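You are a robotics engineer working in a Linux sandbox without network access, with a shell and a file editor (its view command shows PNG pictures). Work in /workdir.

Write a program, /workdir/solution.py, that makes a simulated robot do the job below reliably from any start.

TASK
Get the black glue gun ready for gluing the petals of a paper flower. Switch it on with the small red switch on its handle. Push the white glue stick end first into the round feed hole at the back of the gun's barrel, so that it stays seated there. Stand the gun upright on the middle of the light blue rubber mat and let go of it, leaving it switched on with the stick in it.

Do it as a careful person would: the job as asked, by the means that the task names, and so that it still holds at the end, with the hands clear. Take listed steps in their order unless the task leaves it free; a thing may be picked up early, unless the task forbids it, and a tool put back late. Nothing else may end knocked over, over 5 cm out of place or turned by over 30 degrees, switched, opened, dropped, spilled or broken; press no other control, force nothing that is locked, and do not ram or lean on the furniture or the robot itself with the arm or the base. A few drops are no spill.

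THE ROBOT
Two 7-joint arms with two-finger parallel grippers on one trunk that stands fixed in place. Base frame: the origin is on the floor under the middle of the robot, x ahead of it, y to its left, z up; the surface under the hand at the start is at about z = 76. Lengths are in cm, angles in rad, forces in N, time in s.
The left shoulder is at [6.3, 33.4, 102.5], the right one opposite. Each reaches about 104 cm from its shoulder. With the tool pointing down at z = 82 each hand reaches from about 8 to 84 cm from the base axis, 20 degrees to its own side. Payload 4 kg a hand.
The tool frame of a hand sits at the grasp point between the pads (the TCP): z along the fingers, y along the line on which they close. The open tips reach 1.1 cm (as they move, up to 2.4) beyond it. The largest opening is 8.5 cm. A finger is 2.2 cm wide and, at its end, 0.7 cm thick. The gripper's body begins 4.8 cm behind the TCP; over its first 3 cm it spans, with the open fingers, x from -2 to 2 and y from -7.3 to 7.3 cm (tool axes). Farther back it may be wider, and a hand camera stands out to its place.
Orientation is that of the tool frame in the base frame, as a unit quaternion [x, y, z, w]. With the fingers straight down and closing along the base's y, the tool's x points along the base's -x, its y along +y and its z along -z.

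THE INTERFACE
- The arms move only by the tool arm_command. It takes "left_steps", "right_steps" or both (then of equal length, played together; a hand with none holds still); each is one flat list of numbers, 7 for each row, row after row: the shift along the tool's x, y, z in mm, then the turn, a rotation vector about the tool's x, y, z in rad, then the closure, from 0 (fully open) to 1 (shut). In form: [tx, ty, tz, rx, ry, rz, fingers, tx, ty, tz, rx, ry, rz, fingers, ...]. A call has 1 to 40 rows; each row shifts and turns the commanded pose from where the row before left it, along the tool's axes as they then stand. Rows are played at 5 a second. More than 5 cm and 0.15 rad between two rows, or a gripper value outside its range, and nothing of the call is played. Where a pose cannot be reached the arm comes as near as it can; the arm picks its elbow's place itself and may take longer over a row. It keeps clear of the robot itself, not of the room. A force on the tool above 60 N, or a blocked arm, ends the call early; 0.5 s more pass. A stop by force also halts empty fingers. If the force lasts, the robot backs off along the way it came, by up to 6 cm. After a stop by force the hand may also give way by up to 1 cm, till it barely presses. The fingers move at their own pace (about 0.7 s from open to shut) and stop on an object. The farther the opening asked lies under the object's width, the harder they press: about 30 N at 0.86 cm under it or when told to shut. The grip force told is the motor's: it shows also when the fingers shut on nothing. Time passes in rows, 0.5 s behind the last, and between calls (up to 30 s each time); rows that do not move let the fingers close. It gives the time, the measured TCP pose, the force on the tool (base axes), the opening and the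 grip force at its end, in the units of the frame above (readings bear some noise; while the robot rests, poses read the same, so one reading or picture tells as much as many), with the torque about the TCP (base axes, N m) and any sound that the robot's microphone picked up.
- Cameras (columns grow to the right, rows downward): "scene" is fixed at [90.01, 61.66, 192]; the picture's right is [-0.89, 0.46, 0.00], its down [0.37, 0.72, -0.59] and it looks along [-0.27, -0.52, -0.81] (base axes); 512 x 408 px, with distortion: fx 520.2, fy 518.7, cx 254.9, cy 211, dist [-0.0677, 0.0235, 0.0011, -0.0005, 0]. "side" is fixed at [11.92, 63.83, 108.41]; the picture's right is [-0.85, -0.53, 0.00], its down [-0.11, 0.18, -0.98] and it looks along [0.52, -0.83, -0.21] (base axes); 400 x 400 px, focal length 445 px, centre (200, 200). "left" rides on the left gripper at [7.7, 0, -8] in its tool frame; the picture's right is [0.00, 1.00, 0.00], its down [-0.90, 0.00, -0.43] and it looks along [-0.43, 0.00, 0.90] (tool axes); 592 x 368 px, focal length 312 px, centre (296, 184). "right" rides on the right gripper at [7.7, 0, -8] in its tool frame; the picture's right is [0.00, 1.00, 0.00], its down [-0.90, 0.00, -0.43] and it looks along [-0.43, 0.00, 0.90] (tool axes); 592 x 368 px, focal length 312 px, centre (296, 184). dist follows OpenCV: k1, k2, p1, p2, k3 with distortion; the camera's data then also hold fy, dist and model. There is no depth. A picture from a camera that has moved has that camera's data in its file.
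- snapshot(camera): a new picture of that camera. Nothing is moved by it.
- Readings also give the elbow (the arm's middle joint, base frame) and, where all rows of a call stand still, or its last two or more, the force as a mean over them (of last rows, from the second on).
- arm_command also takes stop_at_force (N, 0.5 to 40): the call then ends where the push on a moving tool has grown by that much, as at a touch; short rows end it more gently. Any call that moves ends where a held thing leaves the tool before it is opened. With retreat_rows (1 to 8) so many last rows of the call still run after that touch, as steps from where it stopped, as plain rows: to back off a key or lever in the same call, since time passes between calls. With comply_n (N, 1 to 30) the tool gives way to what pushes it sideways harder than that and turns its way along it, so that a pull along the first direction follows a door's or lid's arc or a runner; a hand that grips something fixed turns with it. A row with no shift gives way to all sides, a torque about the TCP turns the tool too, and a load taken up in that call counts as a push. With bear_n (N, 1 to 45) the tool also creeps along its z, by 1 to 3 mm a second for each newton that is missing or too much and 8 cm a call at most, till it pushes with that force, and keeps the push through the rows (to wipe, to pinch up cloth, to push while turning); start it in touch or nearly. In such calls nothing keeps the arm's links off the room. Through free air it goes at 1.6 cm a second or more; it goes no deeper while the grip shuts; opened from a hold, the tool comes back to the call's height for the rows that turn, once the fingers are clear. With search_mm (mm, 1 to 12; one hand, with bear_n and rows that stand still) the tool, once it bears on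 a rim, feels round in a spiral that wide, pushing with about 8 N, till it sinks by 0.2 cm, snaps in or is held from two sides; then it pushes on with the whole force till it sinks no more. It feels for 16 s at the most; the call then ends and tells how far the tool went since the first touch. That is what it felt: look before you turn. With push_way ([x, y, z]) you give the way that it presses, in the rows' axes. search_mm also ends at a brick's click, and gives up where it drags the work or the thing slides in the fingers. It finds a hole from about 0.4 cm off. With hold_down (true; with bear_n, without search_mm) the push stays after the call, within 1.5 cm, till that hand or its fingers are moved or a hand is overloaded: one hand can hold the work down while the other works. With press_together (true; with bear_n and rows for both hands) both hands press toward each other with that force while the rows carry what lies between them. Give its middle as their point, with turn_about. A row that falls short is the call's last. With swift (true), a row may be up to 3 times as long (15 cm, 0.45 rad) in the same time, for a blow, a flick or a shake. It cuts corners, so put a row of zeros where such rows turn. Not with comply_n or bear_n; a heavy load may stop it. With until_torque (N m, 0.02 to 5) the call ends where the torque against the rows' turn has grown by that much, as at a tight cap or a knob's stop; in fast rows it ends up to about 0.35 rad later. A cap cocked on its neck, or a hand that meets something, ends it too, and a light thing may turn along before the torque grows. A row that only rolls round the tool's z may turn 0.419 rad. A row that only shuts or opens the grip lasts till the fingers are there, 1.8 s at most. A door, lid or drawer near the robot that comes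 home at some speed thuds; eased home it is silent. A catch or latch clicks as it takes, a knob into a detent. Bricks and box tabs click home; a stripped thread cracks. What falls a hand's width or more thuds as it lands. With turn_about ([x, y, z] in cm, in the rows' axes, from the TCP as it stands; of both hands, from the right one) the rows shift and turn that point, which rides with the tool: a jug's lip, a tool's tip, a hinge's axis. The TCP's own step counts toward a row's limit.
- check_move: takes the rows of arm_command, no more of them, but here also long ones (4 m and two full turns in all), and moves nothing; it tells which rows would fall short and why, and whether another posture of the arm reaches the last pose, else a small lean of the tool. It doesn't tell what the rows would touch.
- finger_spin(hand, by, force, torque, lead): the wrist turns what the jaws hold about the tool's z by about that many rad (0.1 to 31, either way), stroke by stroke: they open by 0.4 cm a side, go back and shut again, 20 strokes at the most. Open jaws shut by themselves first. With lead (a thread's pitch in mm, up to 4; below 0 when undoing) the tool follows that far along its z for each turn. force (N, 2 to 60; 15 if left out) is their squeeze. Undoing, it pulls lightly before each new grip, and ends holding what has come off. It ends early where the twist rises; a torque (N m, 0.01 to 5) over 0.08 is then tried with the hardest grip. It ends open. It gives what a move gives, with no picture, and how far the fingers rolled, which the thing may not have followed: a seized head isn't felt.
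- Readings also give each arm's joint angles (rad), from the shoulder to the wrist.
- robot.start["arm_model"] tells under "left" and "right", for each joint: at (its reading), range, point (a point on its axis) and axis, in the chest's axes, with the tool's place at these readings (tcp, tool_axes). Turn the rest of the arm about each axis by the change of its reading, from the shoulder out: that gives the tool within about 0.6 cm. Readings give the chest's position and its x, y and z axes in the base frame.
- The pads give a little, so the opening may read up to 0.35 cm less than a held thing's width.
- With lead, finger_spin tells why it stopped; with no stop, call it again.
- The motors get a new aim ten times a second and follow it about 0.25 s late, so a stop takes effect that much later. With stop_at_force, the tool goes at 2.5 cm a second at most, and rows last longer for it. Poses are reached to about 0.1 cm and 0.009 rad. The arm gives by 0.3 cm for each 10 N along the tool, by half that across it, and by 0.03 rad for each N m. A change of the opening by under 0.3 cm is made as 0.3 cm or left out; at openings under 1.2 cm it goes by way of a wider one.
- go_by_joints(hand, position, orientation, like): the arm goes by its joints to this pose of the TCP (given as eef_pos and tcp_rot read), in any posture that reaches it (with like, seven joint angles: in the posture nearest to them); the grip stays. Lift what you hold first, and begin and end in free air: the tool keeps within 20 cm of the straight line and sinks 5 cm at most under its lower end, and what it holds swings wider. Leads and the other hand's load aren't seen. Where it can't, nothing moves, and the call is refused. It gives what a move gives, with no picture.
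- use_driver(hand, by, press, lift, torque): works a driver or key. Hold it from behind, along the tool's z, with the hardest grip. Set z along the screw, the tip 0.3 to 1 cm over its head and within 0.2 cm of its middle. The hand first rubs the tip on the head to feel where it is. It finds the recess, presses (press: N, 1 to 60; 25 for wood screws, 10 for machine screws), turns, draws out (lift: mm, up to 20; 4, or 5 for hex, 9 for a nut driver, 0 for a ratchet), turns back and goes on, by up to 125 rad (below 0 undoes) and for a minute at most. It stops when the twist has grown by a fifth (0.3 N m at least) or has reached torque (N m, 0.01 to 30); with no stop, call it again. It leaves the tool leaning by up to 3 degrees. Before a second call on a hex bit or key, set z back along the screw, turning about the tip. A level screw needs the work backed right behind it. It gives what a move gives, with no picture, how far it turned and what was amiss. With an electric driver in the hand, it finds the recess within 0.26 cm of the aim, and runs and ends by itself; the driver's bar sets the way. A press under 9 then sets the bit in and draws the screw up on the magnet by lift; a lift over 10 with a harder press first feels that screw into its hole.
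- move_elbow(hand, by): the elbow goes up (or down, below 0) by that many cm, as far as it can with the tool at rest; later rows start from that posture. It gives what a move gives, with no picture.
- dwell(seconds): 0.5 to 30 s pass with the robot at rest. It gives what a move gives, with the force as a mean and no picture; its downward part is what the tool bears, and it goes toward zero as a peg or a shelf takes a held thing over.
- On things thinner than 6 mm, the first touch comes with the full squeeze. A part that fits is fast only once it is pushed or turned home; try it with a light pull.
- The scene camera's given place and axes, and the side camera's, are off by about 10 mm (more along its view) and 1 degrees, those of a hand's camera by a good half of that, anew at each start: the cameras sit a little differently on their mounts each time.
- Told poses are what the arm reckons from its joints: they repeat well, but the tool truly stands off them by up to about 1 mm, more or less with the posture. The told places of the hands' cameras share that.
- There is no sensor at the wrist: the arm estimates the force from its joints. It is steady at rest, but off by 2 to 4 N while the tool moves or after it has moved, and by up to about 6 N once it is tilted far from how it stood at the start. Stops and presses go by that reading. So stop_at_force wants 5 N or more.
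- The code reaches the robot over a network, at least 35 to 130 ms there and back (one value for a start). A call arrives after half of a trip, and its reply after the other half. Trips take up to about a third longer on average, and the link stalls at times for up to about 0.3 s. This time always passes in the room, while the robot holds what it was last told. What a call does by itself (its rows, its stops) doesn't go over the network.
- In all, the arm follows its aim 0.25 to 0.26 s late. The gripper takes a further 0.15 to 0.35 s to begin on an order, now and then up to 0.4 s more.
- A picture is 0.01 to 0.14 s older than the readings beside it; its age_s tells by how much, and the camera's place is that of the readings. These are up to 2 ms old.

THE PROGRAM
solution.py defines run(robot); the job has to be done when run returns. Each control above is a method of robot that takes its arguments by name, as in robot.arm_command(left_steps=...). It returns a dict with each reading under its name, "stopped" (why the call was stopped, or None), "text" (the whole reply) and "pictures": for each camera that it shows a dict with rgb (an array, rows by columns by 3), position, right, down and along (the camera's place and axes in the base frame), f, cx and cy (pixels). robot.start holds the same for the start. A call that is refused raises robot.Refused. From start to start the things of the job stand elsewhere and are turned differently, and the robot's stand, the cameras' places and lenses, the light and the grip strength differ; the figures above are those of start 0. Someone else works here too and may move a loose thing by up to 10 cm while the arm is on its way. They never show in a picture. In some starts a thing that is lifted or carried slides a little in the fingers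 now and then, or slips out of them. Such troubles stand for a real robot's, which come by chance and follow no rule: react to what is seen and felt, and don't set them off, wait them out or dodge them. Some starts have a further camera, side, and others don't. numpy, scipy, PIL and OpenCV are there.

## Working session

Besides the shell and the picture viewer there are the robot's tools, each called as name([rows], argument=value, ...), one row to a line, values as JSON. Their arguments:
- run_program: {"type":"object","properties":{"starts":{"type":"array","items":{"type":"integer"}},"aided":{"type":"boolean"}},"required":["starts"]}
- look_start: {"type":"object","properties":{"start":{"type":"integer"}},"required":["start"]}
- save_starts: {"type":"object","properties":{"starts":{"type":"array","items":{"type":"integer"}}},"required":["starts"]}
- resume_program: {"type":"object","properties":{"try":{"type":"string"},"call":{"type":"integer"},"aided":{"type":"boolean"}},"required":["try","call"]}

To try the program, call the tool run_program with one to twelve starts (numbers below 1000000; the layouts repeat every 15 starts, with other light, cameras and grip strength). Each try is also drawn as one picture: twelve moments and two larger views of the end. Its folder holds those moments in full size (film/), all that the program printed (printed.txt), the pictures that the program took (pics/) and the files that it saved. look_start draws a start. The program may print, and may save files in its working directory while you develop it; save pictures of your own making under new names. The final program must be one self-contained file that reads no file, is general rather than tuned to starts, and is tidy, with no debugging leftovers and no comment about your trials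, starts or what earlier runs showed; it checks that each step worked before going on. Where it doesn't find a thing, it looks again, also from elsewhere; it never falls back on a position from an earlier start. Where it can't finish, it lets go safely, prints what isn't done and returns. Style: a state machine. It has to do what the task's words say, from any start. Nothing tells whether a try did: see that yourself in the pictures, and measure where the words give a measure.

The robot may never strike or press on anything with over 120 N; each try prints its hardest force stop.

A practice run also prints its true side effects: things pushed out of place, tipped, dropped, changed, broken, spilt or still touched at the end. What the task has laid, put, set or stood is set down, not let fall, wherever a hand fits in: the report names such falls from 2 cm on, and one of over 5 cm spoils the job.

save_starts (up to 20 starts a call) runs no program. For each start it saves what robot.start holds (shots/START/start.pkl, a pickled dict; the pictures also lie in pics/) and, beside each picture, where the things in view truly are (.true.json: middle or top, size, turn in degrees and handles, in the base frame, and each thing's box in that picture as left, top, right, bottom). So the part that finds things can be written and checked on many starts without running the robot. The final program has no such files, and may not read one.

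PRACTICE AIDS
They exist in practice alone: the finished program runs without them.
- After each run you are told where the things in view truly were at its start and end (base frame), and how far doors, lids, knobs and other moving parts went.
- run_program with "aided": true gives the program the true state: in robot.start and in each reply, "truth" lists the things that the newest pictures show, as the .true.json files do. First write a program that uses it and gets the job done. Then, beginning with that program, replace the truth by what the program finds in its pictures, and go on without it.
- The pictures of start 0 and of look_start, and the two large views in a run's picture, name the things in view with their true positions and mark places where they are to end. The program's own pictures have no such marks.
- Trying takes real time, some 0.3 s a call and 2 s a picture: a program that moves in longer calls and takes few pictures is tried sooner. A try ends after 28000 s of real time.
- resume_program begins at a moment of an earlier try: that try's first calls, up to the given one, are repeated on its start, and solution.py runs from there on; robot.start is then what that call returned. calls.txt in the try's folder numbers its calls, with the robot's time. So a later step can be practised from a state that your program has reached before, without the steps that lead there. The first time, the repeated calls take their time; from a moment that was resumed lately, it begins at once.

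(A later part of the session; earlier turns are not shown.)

run_program(starts=[200,201,202,203,204,205,206,207,208,209,210,214])

```text
start 200: the program ran to its end; ended at 307 s after 160 calls; force stops 0; side effects: none; picture: runs/028_start200/film.png
truly, at the start (base frame, cm): hot glue stick middle [55.0, -13.0, 76.5], turned 0.0 degrees; glue gun's feed hole top [77.3, -24.4, 84.8], turned -131.0 degrees; glue gun middle [75.4, -22.7, 82.1], turned -131.0 degrees; silicone drip mat middle [49.6, 14.9, 76.1], turned 35.0 degrees; crepe petal middle [68.7, 8.6, 76.1], its own corners [[67.4, 11.1, 76.2], [66.8, 7.1, 76.2], [70.3, 6.7, 76.2], [70.5, 10.8, 76.2]], 100% lying open; magenta paper flower middle [85.6, -2.4, 79.3], turned -90.0 degrees; pink paper flower middle [87.5, 3.9, 79.2], turned -90.0 degrees; crepe petal middle [51.7, 33.2, 76.1], its own corners [[49.1, 32.0, 76.2], [53.1, 31.1, 76.2], [53.7, 34.7, 76.2], [49.6, 35.2, 76.1]], 100% lying open; crepe petal middle [62.9, 32.8, 76.2], its own corners [[61.0, 30.7, 76.2], [65.0, 31.5, 76.1], [64.1, 34.9, 76.1], [60.2, 33.7, 76.2]], 100% lying open
truly, at the end (base frame, cm): glue gun switch middle [47.8, 10.6, 79.8], turned to 12.0 degrees (shut -12.0, open 12.0); hot glue stick middle [50.4, 13.2, 88.1], turned -1.0 degrees; glue gun's feed hole top [50.2, 17.1, 84.9], turned -4.0 degrees; glue gun middle [49.9, 14.5, 82.2], turned -4.0 degrees; silicone drip mat middle [49.6, 14.9, 76.1], turned 35.0 degrees; bamboo skewer middle [35.0, 35.0, 76.1], turned -90.0 degrees; crepe petal middle [52.8, 39.2, 76.2], its own corners [[50.8, 37.2, 76.2], [54.8, 37.8, 76.1], [54.1, 41.2, 76.1], [50.2, 40.3, 76.2]], 100% lying open; crepe petal middle [51.7, 33.2, 76.1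], its own corners [[49.1, 32.0, 76.2], [53.1, 31.1, 76.2], [53.7, 34.7, 76.2], [49.6, 35.2, 76.1]], 100% lying open; glue gun cord middle [55.7, -38.1, 76.8]; wire stand middle [50.1, 21.5, 76.7], turned to 1.0 degrees (shut 0.0, open 95.0); glue gun trigger middle [49.9, 16.3, 79.6], turned to -0.0 degrees (shut 0.0, open 18.0); crepe petal middle [61.3, 45.6, 76.1], its own corners [[59.1, 43.8, 76.2], [63.2, 43.9, 76.2], [62.8, 47.5, 76.2], [58.8, 47.0, 76.1]], 100% lying open; crepe petal middle [62.9, 32.8, 76.2], its own corners [[61.0, 30.7, 76.2], [65.0, 31.5, 76.1], [64.1, 34.9, 76.1], [60.2, 33.7, 76.2]], 100% lying open; crepe petal middle [64.2, 39.4, 76.1], its own corners [[61.5, 38.6, 76.2], [65.3, 37.2, 76.2], [66.4, 40.6, 76.2], [62.4, 41.6, 76.2]], 100% lying open
truly, parts that move: glue gun trigger turns from 0 (shut) to 18 (open) degrees: -0 at the start, -0 to -0 on the way, -0 at the end; pliers handle turns from 0 (shut) to 24 (open) degrees: 12 at the start, 12 to 12 on the way, 12 at the end; wire stand turns from 0 (shut) to 95 (open) degrees: 0.8 at the start, 0.8 to 1.1 on the way, 1 at the end; glue gun switch turns from -12 (shut) to 12 (open) degrees: -12 at the start, -12 to 12 on the way, 12 at the end
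The glue gun is on, loaded and standing on its mat.

start 201: the program ran to its end; ended at 328 s after 164 calls; force stops 0; side effects: none; picture: runs/028_start201/film.png
truly, at the start (base frame, cm): hot glue stick middle [75.0, -8.0, 76.5], turned 0.0 degrees; glue gun's feed hole top [90.0, -13.2, 84.8], turned 76.0 degrees; glue gun middle [92.5, -13.9, 82.1], turned 76.0 degrees; silicone drip mat middle [70.7, 8.8, 76.1], turned -91.0 degrees
truly, at the end (base frame, cm): glue gun switch middle [72.7, 4.6, 79.8], turned to 12.0 degrees (shut -12.0, open 12.0); hot glue stick middle [72.0, 8.0, 88.1], turned 47.0 degrees; glue gun's feed hole top [69.1, 10.4, 84.9], turned 47.0 degrees; glue gun middle [70.9, 8.6, 82.2], turned 47.0 degrees; silicone drip mat middle [70.7, 8.8, 76.1], turned -91.0 degrees
truly, parts that move: wire stand turns from 0 (shut) to 95 (open) degrees: 0.3 at the start, 0.2 to 1 on the way, 0.5 at the end; glue gun trigger turns from 0 (shut) to 18 (open) degrees: -0 at the start, -0 to -0 on the way, -0 at the end; pliers handle turns from 0 (shut) to 24 (open) degrees: 12 at the start, 12 to 12 on the way, 12 at the end; glue gun switch turns from -12 (shut) to 12 (open) degrees: -12 at the start, -12 to 12 on the way, 12 at the end
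The glue gun is on, loaded and standing on its mat.

start 202: the program ran to its end; ended at 321 s after 160 calls; force stops 0; side effects: none; picture: runs/028_start202/film.png
truly, at the start (base frame, cm): glue gun switch middle [80.8, -10.1, 79.7], turned to -12.0 degrees (shut -12.0, open 12.0); hot glue stick middle [75.0, -3.0, 76.5], turned 0.0 degrees; glue gun's feed hole top [84.2, -4.3, 84.8], turned -17.0 degrees; glue gun middle [83.5, -6.7, 82.1], turned -17.0 degrees; silicone drip mat middle [71.0, 21.2, 76.1], turned -111.0 degrees; bamboo skewer middle [55.0, 45.0, 76.1], turned -90.0 degrees; crepe petal middle [71.7, 43.2, 76.1], its own corners [[69.1, 42.1, 76.2], [73.1, 41.1, 76.2], [73.7, 44.7, 76.2], [69.6, 45.2, 76.1]], 100% lying open
truly, at the end (base frame, cm): glue gun switch middle [71.7, 16.4, 79.8], turned to 12.0 degrees (shut -12.0, open 12.0); hot glue stick middle [71.9, 19.7, 88.2], turned 29.0 degrees; glue gun's feed hole top [69.9, 23.0, 84.9], turned 29.0 degrees; glue gun middle [71.2, 20.8, 82.2], turned 29.0 degrees; silicone drip mat middle [71.0, 21.2, 76.1], turned -111.0 degrees; bamboo skewer middle [55.0, 45.0, 76.1], turned -90.0 degrees
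truly, parts that move: glue gun switch turns from -12 (shut) to 12 (open) degrees: -12 at the start, -12 to 12 on the way, 12 at the end; wire stand turns from 0 (shut) to 95 (open) degrees: 0.7 at the start, 0.5 to 1.8 on the way, 0.5 at the end; glue gun trigger turns from 0 (shut) to 18 (open) degrees: -0 at the start, -0 to -0 on the way, -0 at the end; pliers handle turns from 0 (shut) to 24 (open) degrees: 12 at the start, 12 to 12 on the way, 12 at the end
The glue gun is on, loaded and standing on its mat.

start 203: the program ran to its end; ended at 329 s after 166 calls; force stops 0; side effects: none; picture: runs/028_start203/film.png
truly, at the start (base frame, cm): glue gun switch middle [77.6, -13.7, 79.7], turned to -12.0 degrees (shut -12.0, open 12.0); hot glue stick middle [55.0, -3.0, 76.5], turned 0.0 degrees; glue gun's feed hole top [71.0, -12.3, 84.8], turned 91.0 degrees; glue gun middle [73.6, -12.2, 82.1], turned 91.0 degrees; silicone drip mat middle [55.8, 18.4, 76.1], turned -57.0 degrees; crepe petal middle [68.7, 18.6, 76.1], its own corners [[67.4, 21.1, 76.2], [66.8, 17.1, 76.2], [70.3, 16.7, 76.2], [70.5, 20.8, 76.2]], 100% lying open; wire stand middle [66.6, -12.4, 76.6], turned to 0.9 degrees (shut 0.0, open 95.0); glue gun trigger middle [71.8, -12.2, 79.5], turned to -0.0 degrees (shut 0.0, open 18.0); glue gun cord middle [65.7, -35.4, 76.8]
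truly, at the end (base frame, cm): glue gun switch middle [53.1, 15.0, 79.9], turned to 12.0 degrees (shut -12.0, open 12.0); hot glue stick middle [55.5, 17.3, 88.2], turned -17.0 degrees; glue gun's feed hole top [56.6, 20.9, 84.9], turned -17.0 degrees; glue gun middle [55.8, 18.4, 82.2], turned -17.0 degrees; silicone drip mat middle [55.8, 18.4, 76.1], turned -57.0 degrees; bamboo skewer middle [35.0, 45.0, 76.1], turned -90.0 degrees; crepe petal middle [51.7, 43.2, 76.1], its own corners [[49.1, 42.1, 76.2], [53.1, 41.1, 76.2], [53.7, 44.7, 76.2], [49.6, 45.2, 76.1]], 100% lying open; crepe petal middle [52.8, 49.2, 76.2], its own corners [[50.8, 47.2, 76.2], [54.8, 47.8, 76.1], [54.1, 51.2, 76.1], [50.2, 50.3, 76.2]], 100% lying open; glue gun cord middle [50.7, -26.2, 76.8]; crepe petal middle [50.4, 56.2, 76.1], its own corners [[49.1, 53.7, 76.2], [52.7, 55.4, 76.2], [51.0, 58.6, 76.2], [47.6, 56.5, 76.2]], 100% lying open; glue gun trigger middle [56.3, 20.0, 79.6], turned to -0.0 degrees (shut 0.0, open 18.0); wire stand middle [57.8, 25.0, 76.6], turned to 0.9 degrees (shut 0.0, open 95.0); crepe petal middle [62.9, 42.8, 76.2], its own corners [[61.0, 40.7, 76.2], [65.0, 41.5, 76.1], [64.1, 44.9, 76.1], [60.2, 43.7, 76.2]], 100% lying open; crepe petal middle [64.2, 49.4, 76.1], its own corners [[61.5, 48.6, 76.2], [65.3, 47.2, 76.2], [66.4, 50.6, 76.2], [62.4, 51.6, 76.2]], 100% lying open; crepe petal middle [54.2, 62.7, 76.1], its own corners [[51.7, 61.4, 76.2], [55.7, 60.8, 76.2], [56.1, 64.3, 76.2], [52.0, 64.5, 76.1]], 100% lying open; crepe petal middle [61.3, 55.6, 76.1], its own corners [[59.1, 53.8, 76.2], [63.1, 54.0, 76.2], [62.8, 57.5, 76.2], [58.8, 57.0, 76.1]], 100% lying open
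truly, parts that move: glue gun switch turns from -12 (shut) to 12 (open) degrees: -12 at the start, -12 to 12 on the way, 12 at the end; wire stand turns from 0 (shut) to 95 (open) degrees: 0.9 at the start, 0.4 to 1.1 on the way, 0.9 at the end; glue gun trigger turns from 0 (shut) to 18 (open) degrees: -0 at the start, -0 to -0 on the way, -0 at the end; pliers handle turns from 0 (shut) to 24 (open) degrees: 12 at the start, 12 to 12 on the way, 12 at the end
The glue gun is on, loaded and standing on its mat.

start 204: the program ran to its end; ended at 333 s after 180 calls; force stops 0; side effects: none; picture: runs/028_start204/film.png
truly, at the start (base frame, cm): hot glue stick middle [70.0, 2.0, 76.5], turned 0.0 degrees; glue gun's feed hole top [76.7, -2.9, 84.8], turned -170.0 degrees; glue gun middle [76.2, -0.4, 82.1], turned -170.0 degrees; silicone drip mat middle [73.3, 18.3, 76.1], turned 156.0 degrees
truly, at the end (base frame, cm): glue gun switch middle [71.5, 13.7, 79.7], turned to 12.0 degrees (shut -12.0, open 12.0); hot glue stick middle [72.3, 16.6, 88.1], turned 11.0 degrees; glue gun's feed hole top [71.8, 20.4, 84.9], turned 10.0 degrees; glue gun middle [72.3, 17.9, 82.2], turned 10.0 degrees; silicone drip mat middle [73.2, 18.3, 76.1], turned 156.0 degrees; crepe petal middle [66.7, 48.2, 76.1], its own corners [[64.1, 47.0, 76.2], [68.1, 46.1, 76.2], [68.7, 49.7, 76.2], [64.6, 50.2, 76.1]], 100% lying open
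truly, parts that move: glue gun trigger turns from 0 (shut) to 18 (open) degrees: -0 at the start, -0 to -0 on the way, -0 at the end; wire stand turns from 0 (shut) to 95 (open) degrees: 0.6 at the start, -0 to 0.7 on the way, -0 at the end; pliers handle turns from 0 (shut) to 24 (open) degrees: 12 at the start, 6.3 to 12 on the way, 6.4 at the end; glue gun switch turns from -12 (shut) to 12 (open) degrees: -12 at the start, -12 to 12 on the way, 12 at the end
The glue gun is on, loaded and standing on its mat.

start 205: the program ran to its end; ended at 323 s after 166 calls; force stops 0; side effects: none; picture: runs/028_start205/film.png
truly, at the start (base frame, cm): glue gun switch middle [78.0, -22.6, 79.7], turned to -12.0 degrees (shut -12.0, open 12.0); hot glue stick middle [70.0, -8.0, 76.5], turned 0.0 degrees; glue gun's feed hole top [84.7, -22.6, 84.8], turned -77.0 degrees; glue gun middle [82.2, -23.2, 82.1], turned -77.0 degrees; silicone drip mat middle [71.9, 12.0, 76.1], turned -146.0 degrees
truly, at the end (base frame, cm): glue gun switch middle [69.4, 8.1, 79.8], turned to 12.0 degrees (shut -12.0, open 12.0); hot glue stick middle [71.4, 10.7, 88.1], turned -32.0 degrees; glue gun's feed hole top [71.9, 14.5, 84.8], turned -8.0 degrees; glue gun middle [71.6, 11.9, 82.1], turned -8.0 degrees; silicone drip mat middle [71.9, 12.0, 76.1], turned -146.0 degrees; bamboo skewer middle [50.0, 40.0, 76.1], turned -90.0 degrees; crepe petal middle [66.7, 38.2, 76.1], its own corners [[64.1, 37.0, 76.2], [68.1, 36.1, 76.2], [68.7, 39.7, 76.2], [64.6, 40.2, 76.1]], 100% lying open; crepe petal middle [65.4, 51.2, 76.1], its own corners [[64.1, 48.7, 76.2], [67.7, 50.4, 76.2], [66.0, 53.6, 76.2], [62.6, 51.5, 76.2]], 100% lying open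; crepe petal middle [67.8, 44.2, 76.2], its own corners [[65.8, 42.2, 76.2], [69.8, 42.8, 76.1], [69.1, 46.2, 76.1], [65.2, 45.3, 76.2]], 100% lying open
truly, parts that move: glue gun switch turns from -12 (shut) to 12 (open) degrees: -12 at the start, -12 to 12 on the way, 12 at the end; glue gun trigger turns from 0 (shut) to 18 (open) degrees: -0 at the start, -0 to -0 on the way, -0 at the end; pliers handle turns from 0 (shut) to 24 (open) degrees: 12 at the start, 12 to 12 on the way, 12 at the end; wire stand turns from 0 (shut) to 95 (open) degrees: 0.8 at the start, -0 to 0.8 on the way, 0.5 at the end
The glue gun is on, loaded and standing on its mat.

start 206: the program ran to its end; ended at 335 s after 165 calls; force stops 0; side effects: none; picture: runs/028_start206/film.png
truly, at the start (base frame, cm): glue gun switch middle [86.5, -0.6, 79.7], turned to -12.0 degrees (shut -12.0, open 12.0); hot glue stick middle [70.0, 2.0, 76.5], turned 0.0 degrees; glue gun's feed hole top [93.1, -1.9, 84.8], turned -88.0 degrees; glue gun middle [90.5, -2.0, 82.1], turned -88.0 degrees; silicone drip mat middle [73.0, 23.1, 76.1], turned -114.0 degrees; bamboo skewer middle [50.0, 50.0, 76.1], turned -90.0 degrees
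truly, at the end (base frame, cm): glue gun switch middle [73.4, 18.7, 79.8], turned to 12.0 degrees (shut -12.0, open 12.0); hot glue stick middle [73.8, 22.1, 88.1], turned 27.0 degrees; glue gun's feed hole top [72.0, 25.4, 84.9], turned 26.0 degrees; glue gun middle [73.1, 23.1, 82.1], turned 26.0 degrees; silicone drip mat middle [73.0, 23.1, 76.1], turned -114.0 degrees; bamboo skewer middle [50.0, 50.0, 76.1], turned -90.0 degrees; crepe petal middle [66.7, 48.2, 76.1], its own corners [[64.1, 47.0, 76.2], [68.1, 46.1, 76.2], [68.7, 49.7, 76.2], [64.6, 50.2, 76.1]], 100% lying open
truly, parts that move: glue gun switch turns from -12 (shut) to 12 (open) degrees: -12 at the start, -12 to 12 on the way, 12 at the end; glue gun trigger turns from 0 (shut) to 18 (open) degrees: -0 at the start, -0 to -0 on the way, -0 at the end; pliers handle turns from 0 (shut) to 24 (open) degrees: 12 at the start, 12 to 12 on the way, 12 at the end; wire stand turns from 0 (shut) to 95 (open) degrees: 0.8 at the start, -0 to 0.8 on the way, -0 at the end
The glue gun is on, loaded and standing on its mat.

start 207: the program ran to its end; ended at 347 s after 177 calls; force stops 0; side effects: none; picture: runs/028_start207/film.png
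truly, at the start (base frame, cm): glue gun switch middle [75.6, -18.6, 79.7], turned to -12.0 degrees (shut -12.0, open 12.0); hot glue stick middle [70.0, -8.0, 76.5], turned 0.0 degrees; glue gun's feed hole top [82.3, -18.8, 84.8], turned -77.0 degrees; glue gun middle [79.8, -19.3, 82.1], turned -77.0 degrees; silicone drip mat middle [67.6, 20.7, 76.1], turned 157.0 degrees
truly, at the end (base frame, cm): glue gun switch middle [67.2, 15.9, 79.7], turned to 12.0 degrees (shut -12.0, open 12.0); hot glue stick middle [67.3, 18.8, 88.1], turned 40.0 degrees; glue gun's feed hole top [66.6, 22.6, 84.9], turned 17.0 degrees; glue gun middle [67.4, 20.2, 82.2], turned 17.0 degrees; silicone drip mat middle [67.6, 20.7, 76.1], turned 157.0 degrees; bamboo skewer middle [50.0, 40.0, 76.1], turned -90.0 degrees; crepe petal middle [66.7, 38.2, 76.1], its own corners [[64.1, 37.0, 76.2], [68.1, 36.1, 76.2], [68.7, 39.7, 76.2], [64.6, 40.2, 76.1]], 100% lying open; crepe petal middle [65.4, 51.2, 76.1], its own corners [[64.1, 48.7, 76.2], [67.7, 50.4, 76.2], [66.0, 53.6, 76.2], [62.6, 51.5, 76.2]], 100% lying open; crepe petal middle [67.8, 44.2, 76.2], its own corners [[65.8, 42.2, 76.2], [69.8, 42.8, 76.1], [69.1, 46.2, 76.1], [65.2, 45.3, 76.2]], 100% lying open; wire stand middle [65.7, 27.0, 76.7], turned to 0.1 degrees (shut 0.0, open 95.0); glue gun trigger middle [67.1, 21.9, 79.6], turned to -0.0 degrees (shut 0.0, open 18.0)
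truly, parts that move: glue gun switch turns from -12 (shut) to 12 (open) degrees: -12 at the start, -12 to 12 on the way, 12 at the end; glue gun trigger turns from 0 (shut) to 18 (open) degrees: -0 at the start, -0 to -0 on the way, -0 at the end; wire stand turns from 0 (shut) to 95 (open) degrees: 0.8 at the start, -0 to 1.4 on the way, 0.1 at the end; pliers handle turns from 0 (shut) to 24 (open) degrees: 12 at the start, 12 to 12 on the way, 12 at the end
The glue gun is on, loaded and standing on its mat.

start 208: the program ran to its end; ended at 298 s after 158 calls; force stops 0; side effects: none; picture: runs/028_start208/film.png
truly, at the start (base frame, cm): glue gun switch middle [79.2, -10.8, 79.7], turned to -12.0 degrees (shut -12.0, open 12.0); hot glue stick middle [70.0, 2.0, 76.5], turned 0.0 degrees; glue gun's feed hole top [72.5, -11.6, 84.8], turned 111.0 degrees; glue gun middle [74.8, -10.7, 82.1], turned 111.0 degrees; silicone drip mat middle [72.3, 23.3, 76.1], turned 112.0 degrees
truly, at the end (base frame, cm): glue gun switch middle [75.3, 19.3, 79.8], turned to 12.0 degrees (shut -12.0, open 12.0); hot glue stick middle [73.2, 21.7, 88.1], turned 64.0 degrees; glue gun's feed hole top [69.8, 23.4, 84.8], turned 67.0 degrees; glue gun middle [72.2, 22.4, 82.1], turned 67.0 degrees; silicone drip mat middle [72.4, 23.2, 76.1], turned 112.0 degrees; bamboo skewer middle [50.0, 50.0, 76.1], turned -90.0 degrees; crepe petal middle [66.7, 48.2, 76.1], its own corners [[64.1, 47.0, 76.2], [68.1, 46.1, 76.2], [68.7, 49.7, 76.2], [64.6, 50.2, 76.1]], 100% lying open; wire stand middle [65.8, 25.2, 76.6], turned to 1.3 degrees (shut 0.0, open 95.0)
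truly, parts that move: glue gun switch turns from -12 (shut) to 12 (open) degrees: -12 at the start, -12 to 12 on the way, 12 at the end; glue gun trigger turns from 0 (shut) to 18 (open) degrees: -0 at the start, -0 to -0 on the way, -0 at the end; wire stand turns from 0 (shut) to 95 (open) degrees: 0.7 at the start, 0.6 to 1.3 on the way, 1.3 at the end; pliers handle turns from 0 (shut) to 24 (open) degrees: 12 at the start, 12 to 12 on the way, 12 at the end
The glue gun is on, loaded and standing on its mat.

start 209: the program ran to its end; ended at 317 s after 162 calls; force stops 0; side effects: none; picture: runs/028_start209/film.png
truly, at the start (base frame, cm): hot glue stick middle [75.0, -3.0, 76.5], turned 0.0 degrees; glue gun's feed hole top [76.8, -18.7, 84.8], turned 95.0 degrees; glue gun middle [79.3, -18.5, 82.1], turned 95.0 degrees; silicone drip mat middle [68.2, 23.3, 76.1], turned -1.0 degrees
truly, at the end (base frame, cm): glue gun switch middle [69.2, 18.6, 79.7], turned to 12.0 degrees (shut -12.0, open 12.0); hot glue stick middle [68.2, 21.3, 88.1], turned 34.0 degrees; glue gun's feed hole top [66.2, 24.7, 84.9], turned 37.0 degrees; glue gun middle [67.9, 22.7, 82.2], turned 37.0 degrees; silicone drip mat middle [68.2, 23.3, 76.1], turned -1.0 degrees; wire stand middle [64.0, 28.5, 76.7], turned to 2.3 degrees (shut 0.0, open 95.0); glue gun trigger middle [67.0, 24.2, 79.6], turned to -0.0 degrees (shut 0.0, open 18.0)
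truly, parts that move: wire stand turns from 0 (shut) to 95 (open) degrees: 0.7 at the start, 0.6 to 2.3 on the way, 2.3 at the end; glue gun trigger turns from 0 (shut) to 18 (open) degrees: -0 at the start, -0 to -0 on the way, -0 at the end; pliers handle turns from 0 (shut) to 24 (open) degrees: 12 at the start, 12 to 12 on the way, 12 at the end; glue gun switch turns from -12 (shut) to 12 (open) degrees: -12 at the start, -12 to 12 on the way, 12 at the end
The glue gun is on, loaded and standing on its mat.

start 210: the program ran to its end; ended at 379 s after 191 calls; force stops 0; side effects: none; picture: runs/028_start210/film.png
truly, at the start (base frame, cm): hot glue stick middle [60.0, -8.0, 76.5], turned 0.0 degrees; glue gun's feed hole top [83.4, -14.6, 84.8], turned -64.0 degrees; glue gun middle [81.1, -15.7, 82.1], turned -64.0 degrees; silicone drip mat middle [56.3, 19.8, 76.1], turned 65.0 degrees; bamboo skewer middle [40.0, 40.0, 76.1], turned -90.0 degrees; crepe petal middle [73.7, 13.6, 76.1], its own corners [[72.4, 16.1, 76.2], [71.8, 12.1, 76.2], [75.3, 11.7, 76.2], [75.5, 15.8, 76.2]], 100% lying open; crepe petal middle [56.7, 38.2, 76.1], its own corners [[54.1, 37.1, 76.2], [58.1, 36.1, 76.2], [58.7, 39.7, 76.2], [54.6, 40.2, 76.1]], 100% lying open
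truly, at the end (base frame, cm): glue gun switch middle [55.8, 15.2, 79.8], turned to 12.0 degrees (shut -12.0, open 12.0); hot glue stick middle [56.4, 18.4, 88.1], turned 21.0 degrees; glue gun's feed hole top [54.9, 22.0, 84.8], turned 20.0 degrees; glue gun middle [55.8, 19.6, 82.1], turned 20.0 degrees; silicone drip mat middle [56.3, 19.8, 76.1], turned 65.0 degrees; bamboo skewer middle [40.0, 40.0, 76.1], turned -90.0 degrees; crepe petal middle [56.7, 38.2, 76.1], its own corners [[54.1, 37.1, 76.2], [58.1, 36.1, 76.2], [58.7, 39.7, 76.2], [54.6, 40.2, 76.1]], 100% lying open; crepe petal middle [57.8, 44.2, 76.2], its own corners [[55.8, 42.2, 76.2], [59.8, 42.8, 76.1], [59.1, 46.2, 76.1], [55.2, 45.3, 76.2]], 100% lying open; wire stand middle [53.4, 26.1, 76.6], turned to 0.5 degrees (shut 0.0, open 95.0); crepe petal middle [55.4, 51.2, 76.1], its own corners [[54.1, 48.7, 76.2], [57.7, 50.4, 76.2], [56.0, 53.6, 76.2], [52.6, 51.5, 76.2]], 100% lying open; glue gun trigger middle [55.2, 21.2, 79.5], turned to -0.0 degrees (shut 0.0, open 18.0); glue gun cord middle [63.2, -33.2, 76.8]; crepe petal middle [59.2, 57.7, 76.1], its own corners [[56.7, 56.4, 76.2], [60.7, 55.8, 76.2], [61.1, 59.3, 76.2], [57.0, 59.5, 76.1]], 100% lying open; crepe petal middle [67.9, 37.8, 76.2], its own corners [[66.0, 35.7, 76.2], [70.0, 36.5, 76.1], [69.1, 39.9, 76.1], [65.2, 38.7, 76.2]], 100% lying open; crepe petal middle [66.3, 50.6, 76.1], its own corners [[64.1, 48.8, 76.2], [68.1, 49.0, 76.2], [67.8, 52.5, 76.2], [63.8, 52.0, 76.1]], 100% lying open; crepe petal middle [69.2, 44.4, 76.1], its own corners [[66.5, 43.6, 76.2], [70.3, 42.2, 76.2], [71.4, 45.6, 76.2], [67.4, 46.6, 76.2]], 100% lying open
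truly, parts that move: glue gun switch turns from -12 (shut) to 12 (open) degrees: -12 at the start, -12 to 12 on the way, 12 at the end; glue gun trigger turns from 0 (shut) to 18 (open) degrees: -0 at the start, -0 to -0 on the way, -0 at the end; pliers handle turns from 0 (shut) to 24 (open) degrees: 12 at the start, 12 to 12 on the way, 12 at the end; wire stand turns from 0 (shut) to 95 (open) degrees: 0.7 at the start, -0 to 1.2 on the way, 0.5 at the end
The glue gun is on, loaded and standing on its mat.

start 214: the program ran to its end; ended at 332 s after 163 calls; force stops 0; side effects: none; picture: runs/028_start214/film.png
truly, at the start (base frame, cm): glue gun switch middle [60.0, -11.9, 79.7], turned to -12.0 degrees (shut -12.0, open 12.0); hot glue stick middle [60.0, 2.0, 76.5], turned 0.0 degrees; glue gun's feed hole top [66.8, -12.5, 84.8], turned -82.0 degrees; glue gun middle [64.2, -12.9, 82.1], turned -82.0 degrees; silicone drip mat middle [61.2, 17.2, 76.1], turned -30.0 degrees; glue gun trigger middle [66.0, -12.7, 79.5], turned to -0.0 degrees (shut 0.0, open 18.0); bamboo skewer middle [40.0, 50.0, 76.1], turned -90.0 degrees
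truly, at the end (base frame, cm): glue gun switch middle [59.6, 13.1, 79.8], turned to 12.0 degrees (shut -12.0, open 12.0); hot glue stick middle [60.8, 16.0, 88.1], turned 1.0 degrees; glue gun's feed hole top [60.8, 19.9, 84.8], turned 4.0 degrees; glue gun middle [61.0, 17.3, 82.1], turned 4.0 degrees; silicone drip mat middle [61.2, 17.2, 76.1], turned -30.0 degrees; bamboo skewer middle [40.0, 50.0, 76.1], turned -90.0 degrees; crepe petal middle [56.7, 48.2, 76.1], its own corners [[54.1, 47.0, 76.2], [58.1, 46.1, 76.2], [58.7, 49.7, 76.2], [54.6, 50.2, 76.1]], 100% lying open; crepe petal middle [57.8, 54.2, 76.2], its own corners [[55.8, 52.2, 76.2], [59.8, 52.8, 76.1], [59.1, 56.2, 76.1], [55.2, 55.3, 76.2]], 100% lying open; wire stand middle [60.4, 24.2, 76.6], turned to 0.4 degrees (shut 0.0, open 95.0); crepe petal middle [55.4, 61.2, 76.1], its own corners [[54.1, 58.7, 76.2], [57.7, 60.4, 76.2], [56.1, 63.6, 76.2], [52.6, 61.5, 76.2]], 100% lying open; glue gun trigger middle [60.8, 19.0, 79.5], turned to -0.0 degrees (shut 0.0, open 18.0); glue gun cord middle [67.4, -30.2, 76.8]; crepe petal middle [67.9, 47.8, 76.2], its own corners [[66.0, 45.7, 76.2], [70.0, 46.5, 76.1], [69.1, 49.9, 76.1], [65.3, 48.7, 76.2]], 100% lying open
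truly, parts that move: glue gun switch turns from -12 (shut) to 12 (open) degrees: -12 at the start, -12 to 12 on the way, 12 at the end; glue gun trigger turns from 0 (shut) to 18 (open) degrees: -0 at the start, -0 to -0 on the way, -0 at the end; wire stand turns from 0 (shut) to 95 (open) degrees: 0.8 at the start, -0 to 0.8 on the way, 0.4 at the end; pliers handle turns from 0 (shut) to 24 (open) degrees: 12 at the start, 7.5 to 12 on the way, 7.5 at the end
The glue gun is on, loaded and standing on its mat.
```

View /workdir/runs/028_start204/film.png

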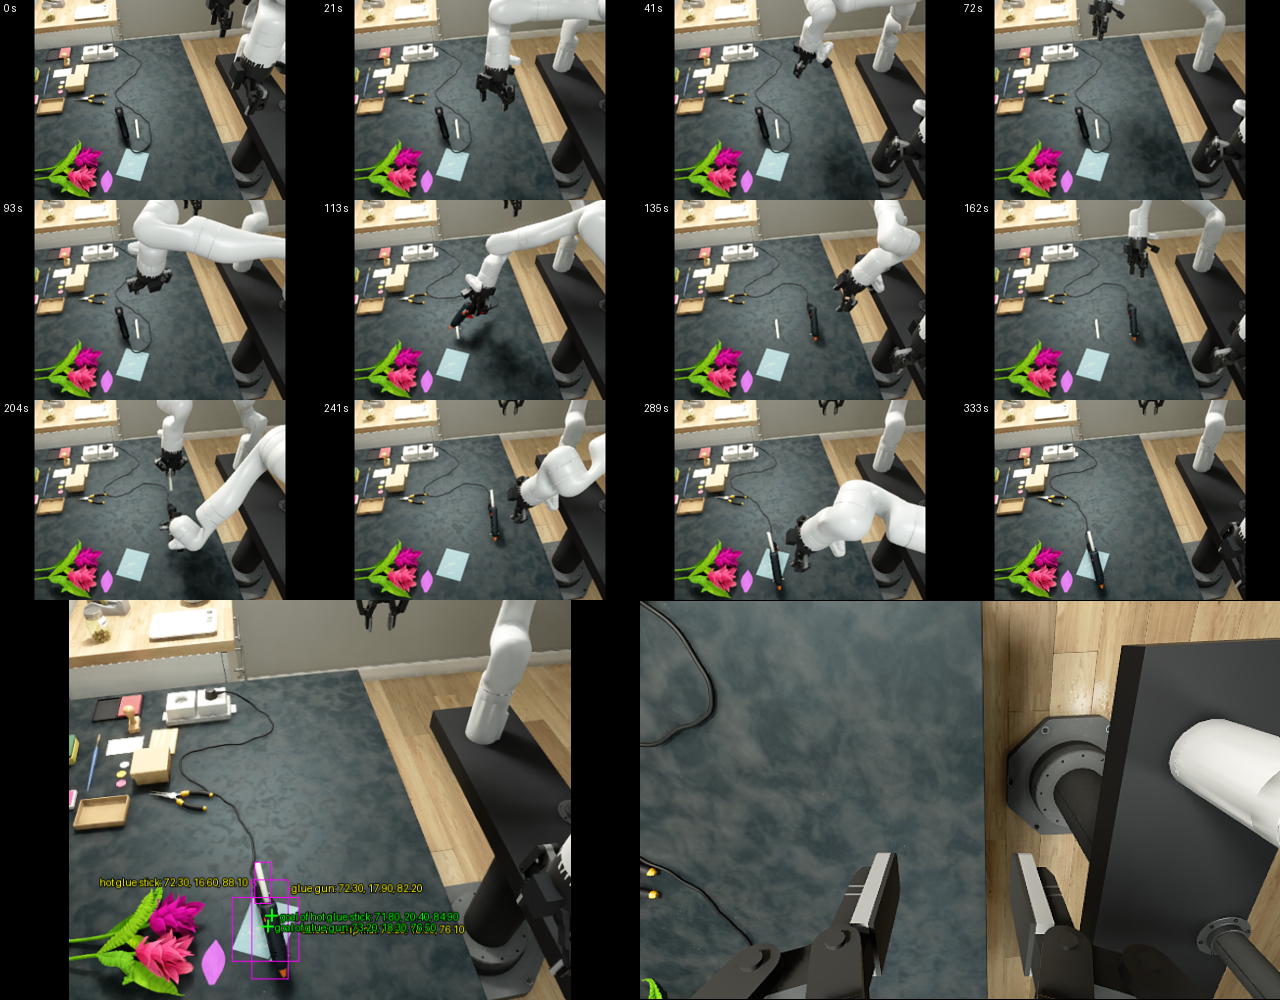

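```bash
cd /workdir; ls runs/028_start204 runs/028_start204/film; ls runs/028_start204/pics | head -5; head -c 600 runs/028_start204/calls.txt
```

```text
runs/028_start204:
calls.txt
film
film.png
pics
printed.txt
solution.py

runs/028_start204/film:
00_0s.png
01_21s.png
02_41s.png
03_72s.png
04_93s.png
05_113s.png
06_135s.png
07_162s.png
08_204s.png
09_241s.png
10_289s.png
11_333s.png
000_left.json
000_left.png
000_right.json
000_right.png
000_scene.json
1 5.1 s arm_command
2 6.8 s arm_command
3 6.9 s snapshot
4 8.7 s arm_command
5 8.8 s snapshot
6 9.9 s arm_command
7 14.6 s go_by_joints
8 15.9 s arm_command
9 16.0 s snapshot
10 18.1 s arm_command
11 18.2 s snapshot
12 21.0 s arm_command
13 21.0 s snapshot
14 23.0 s arm_command
15 23.1 s snapshot
16 29.1 s arm_command
17 31.5 s arm_command
18 31.6 s snapshot
19 33.4 s arm_command
20 33.4 s snapshot
21 35.4 s arm_command
22 35.4 s snapshot
23 37.5 s arm_command
24 37.6 s snapshot
25 40.6 s arm_command
26 40.6 s snapshot
27 42.6 s arm_command
28 42.7 s snapshot
29 54.3 s arm_command
30 54.4 s sn
```

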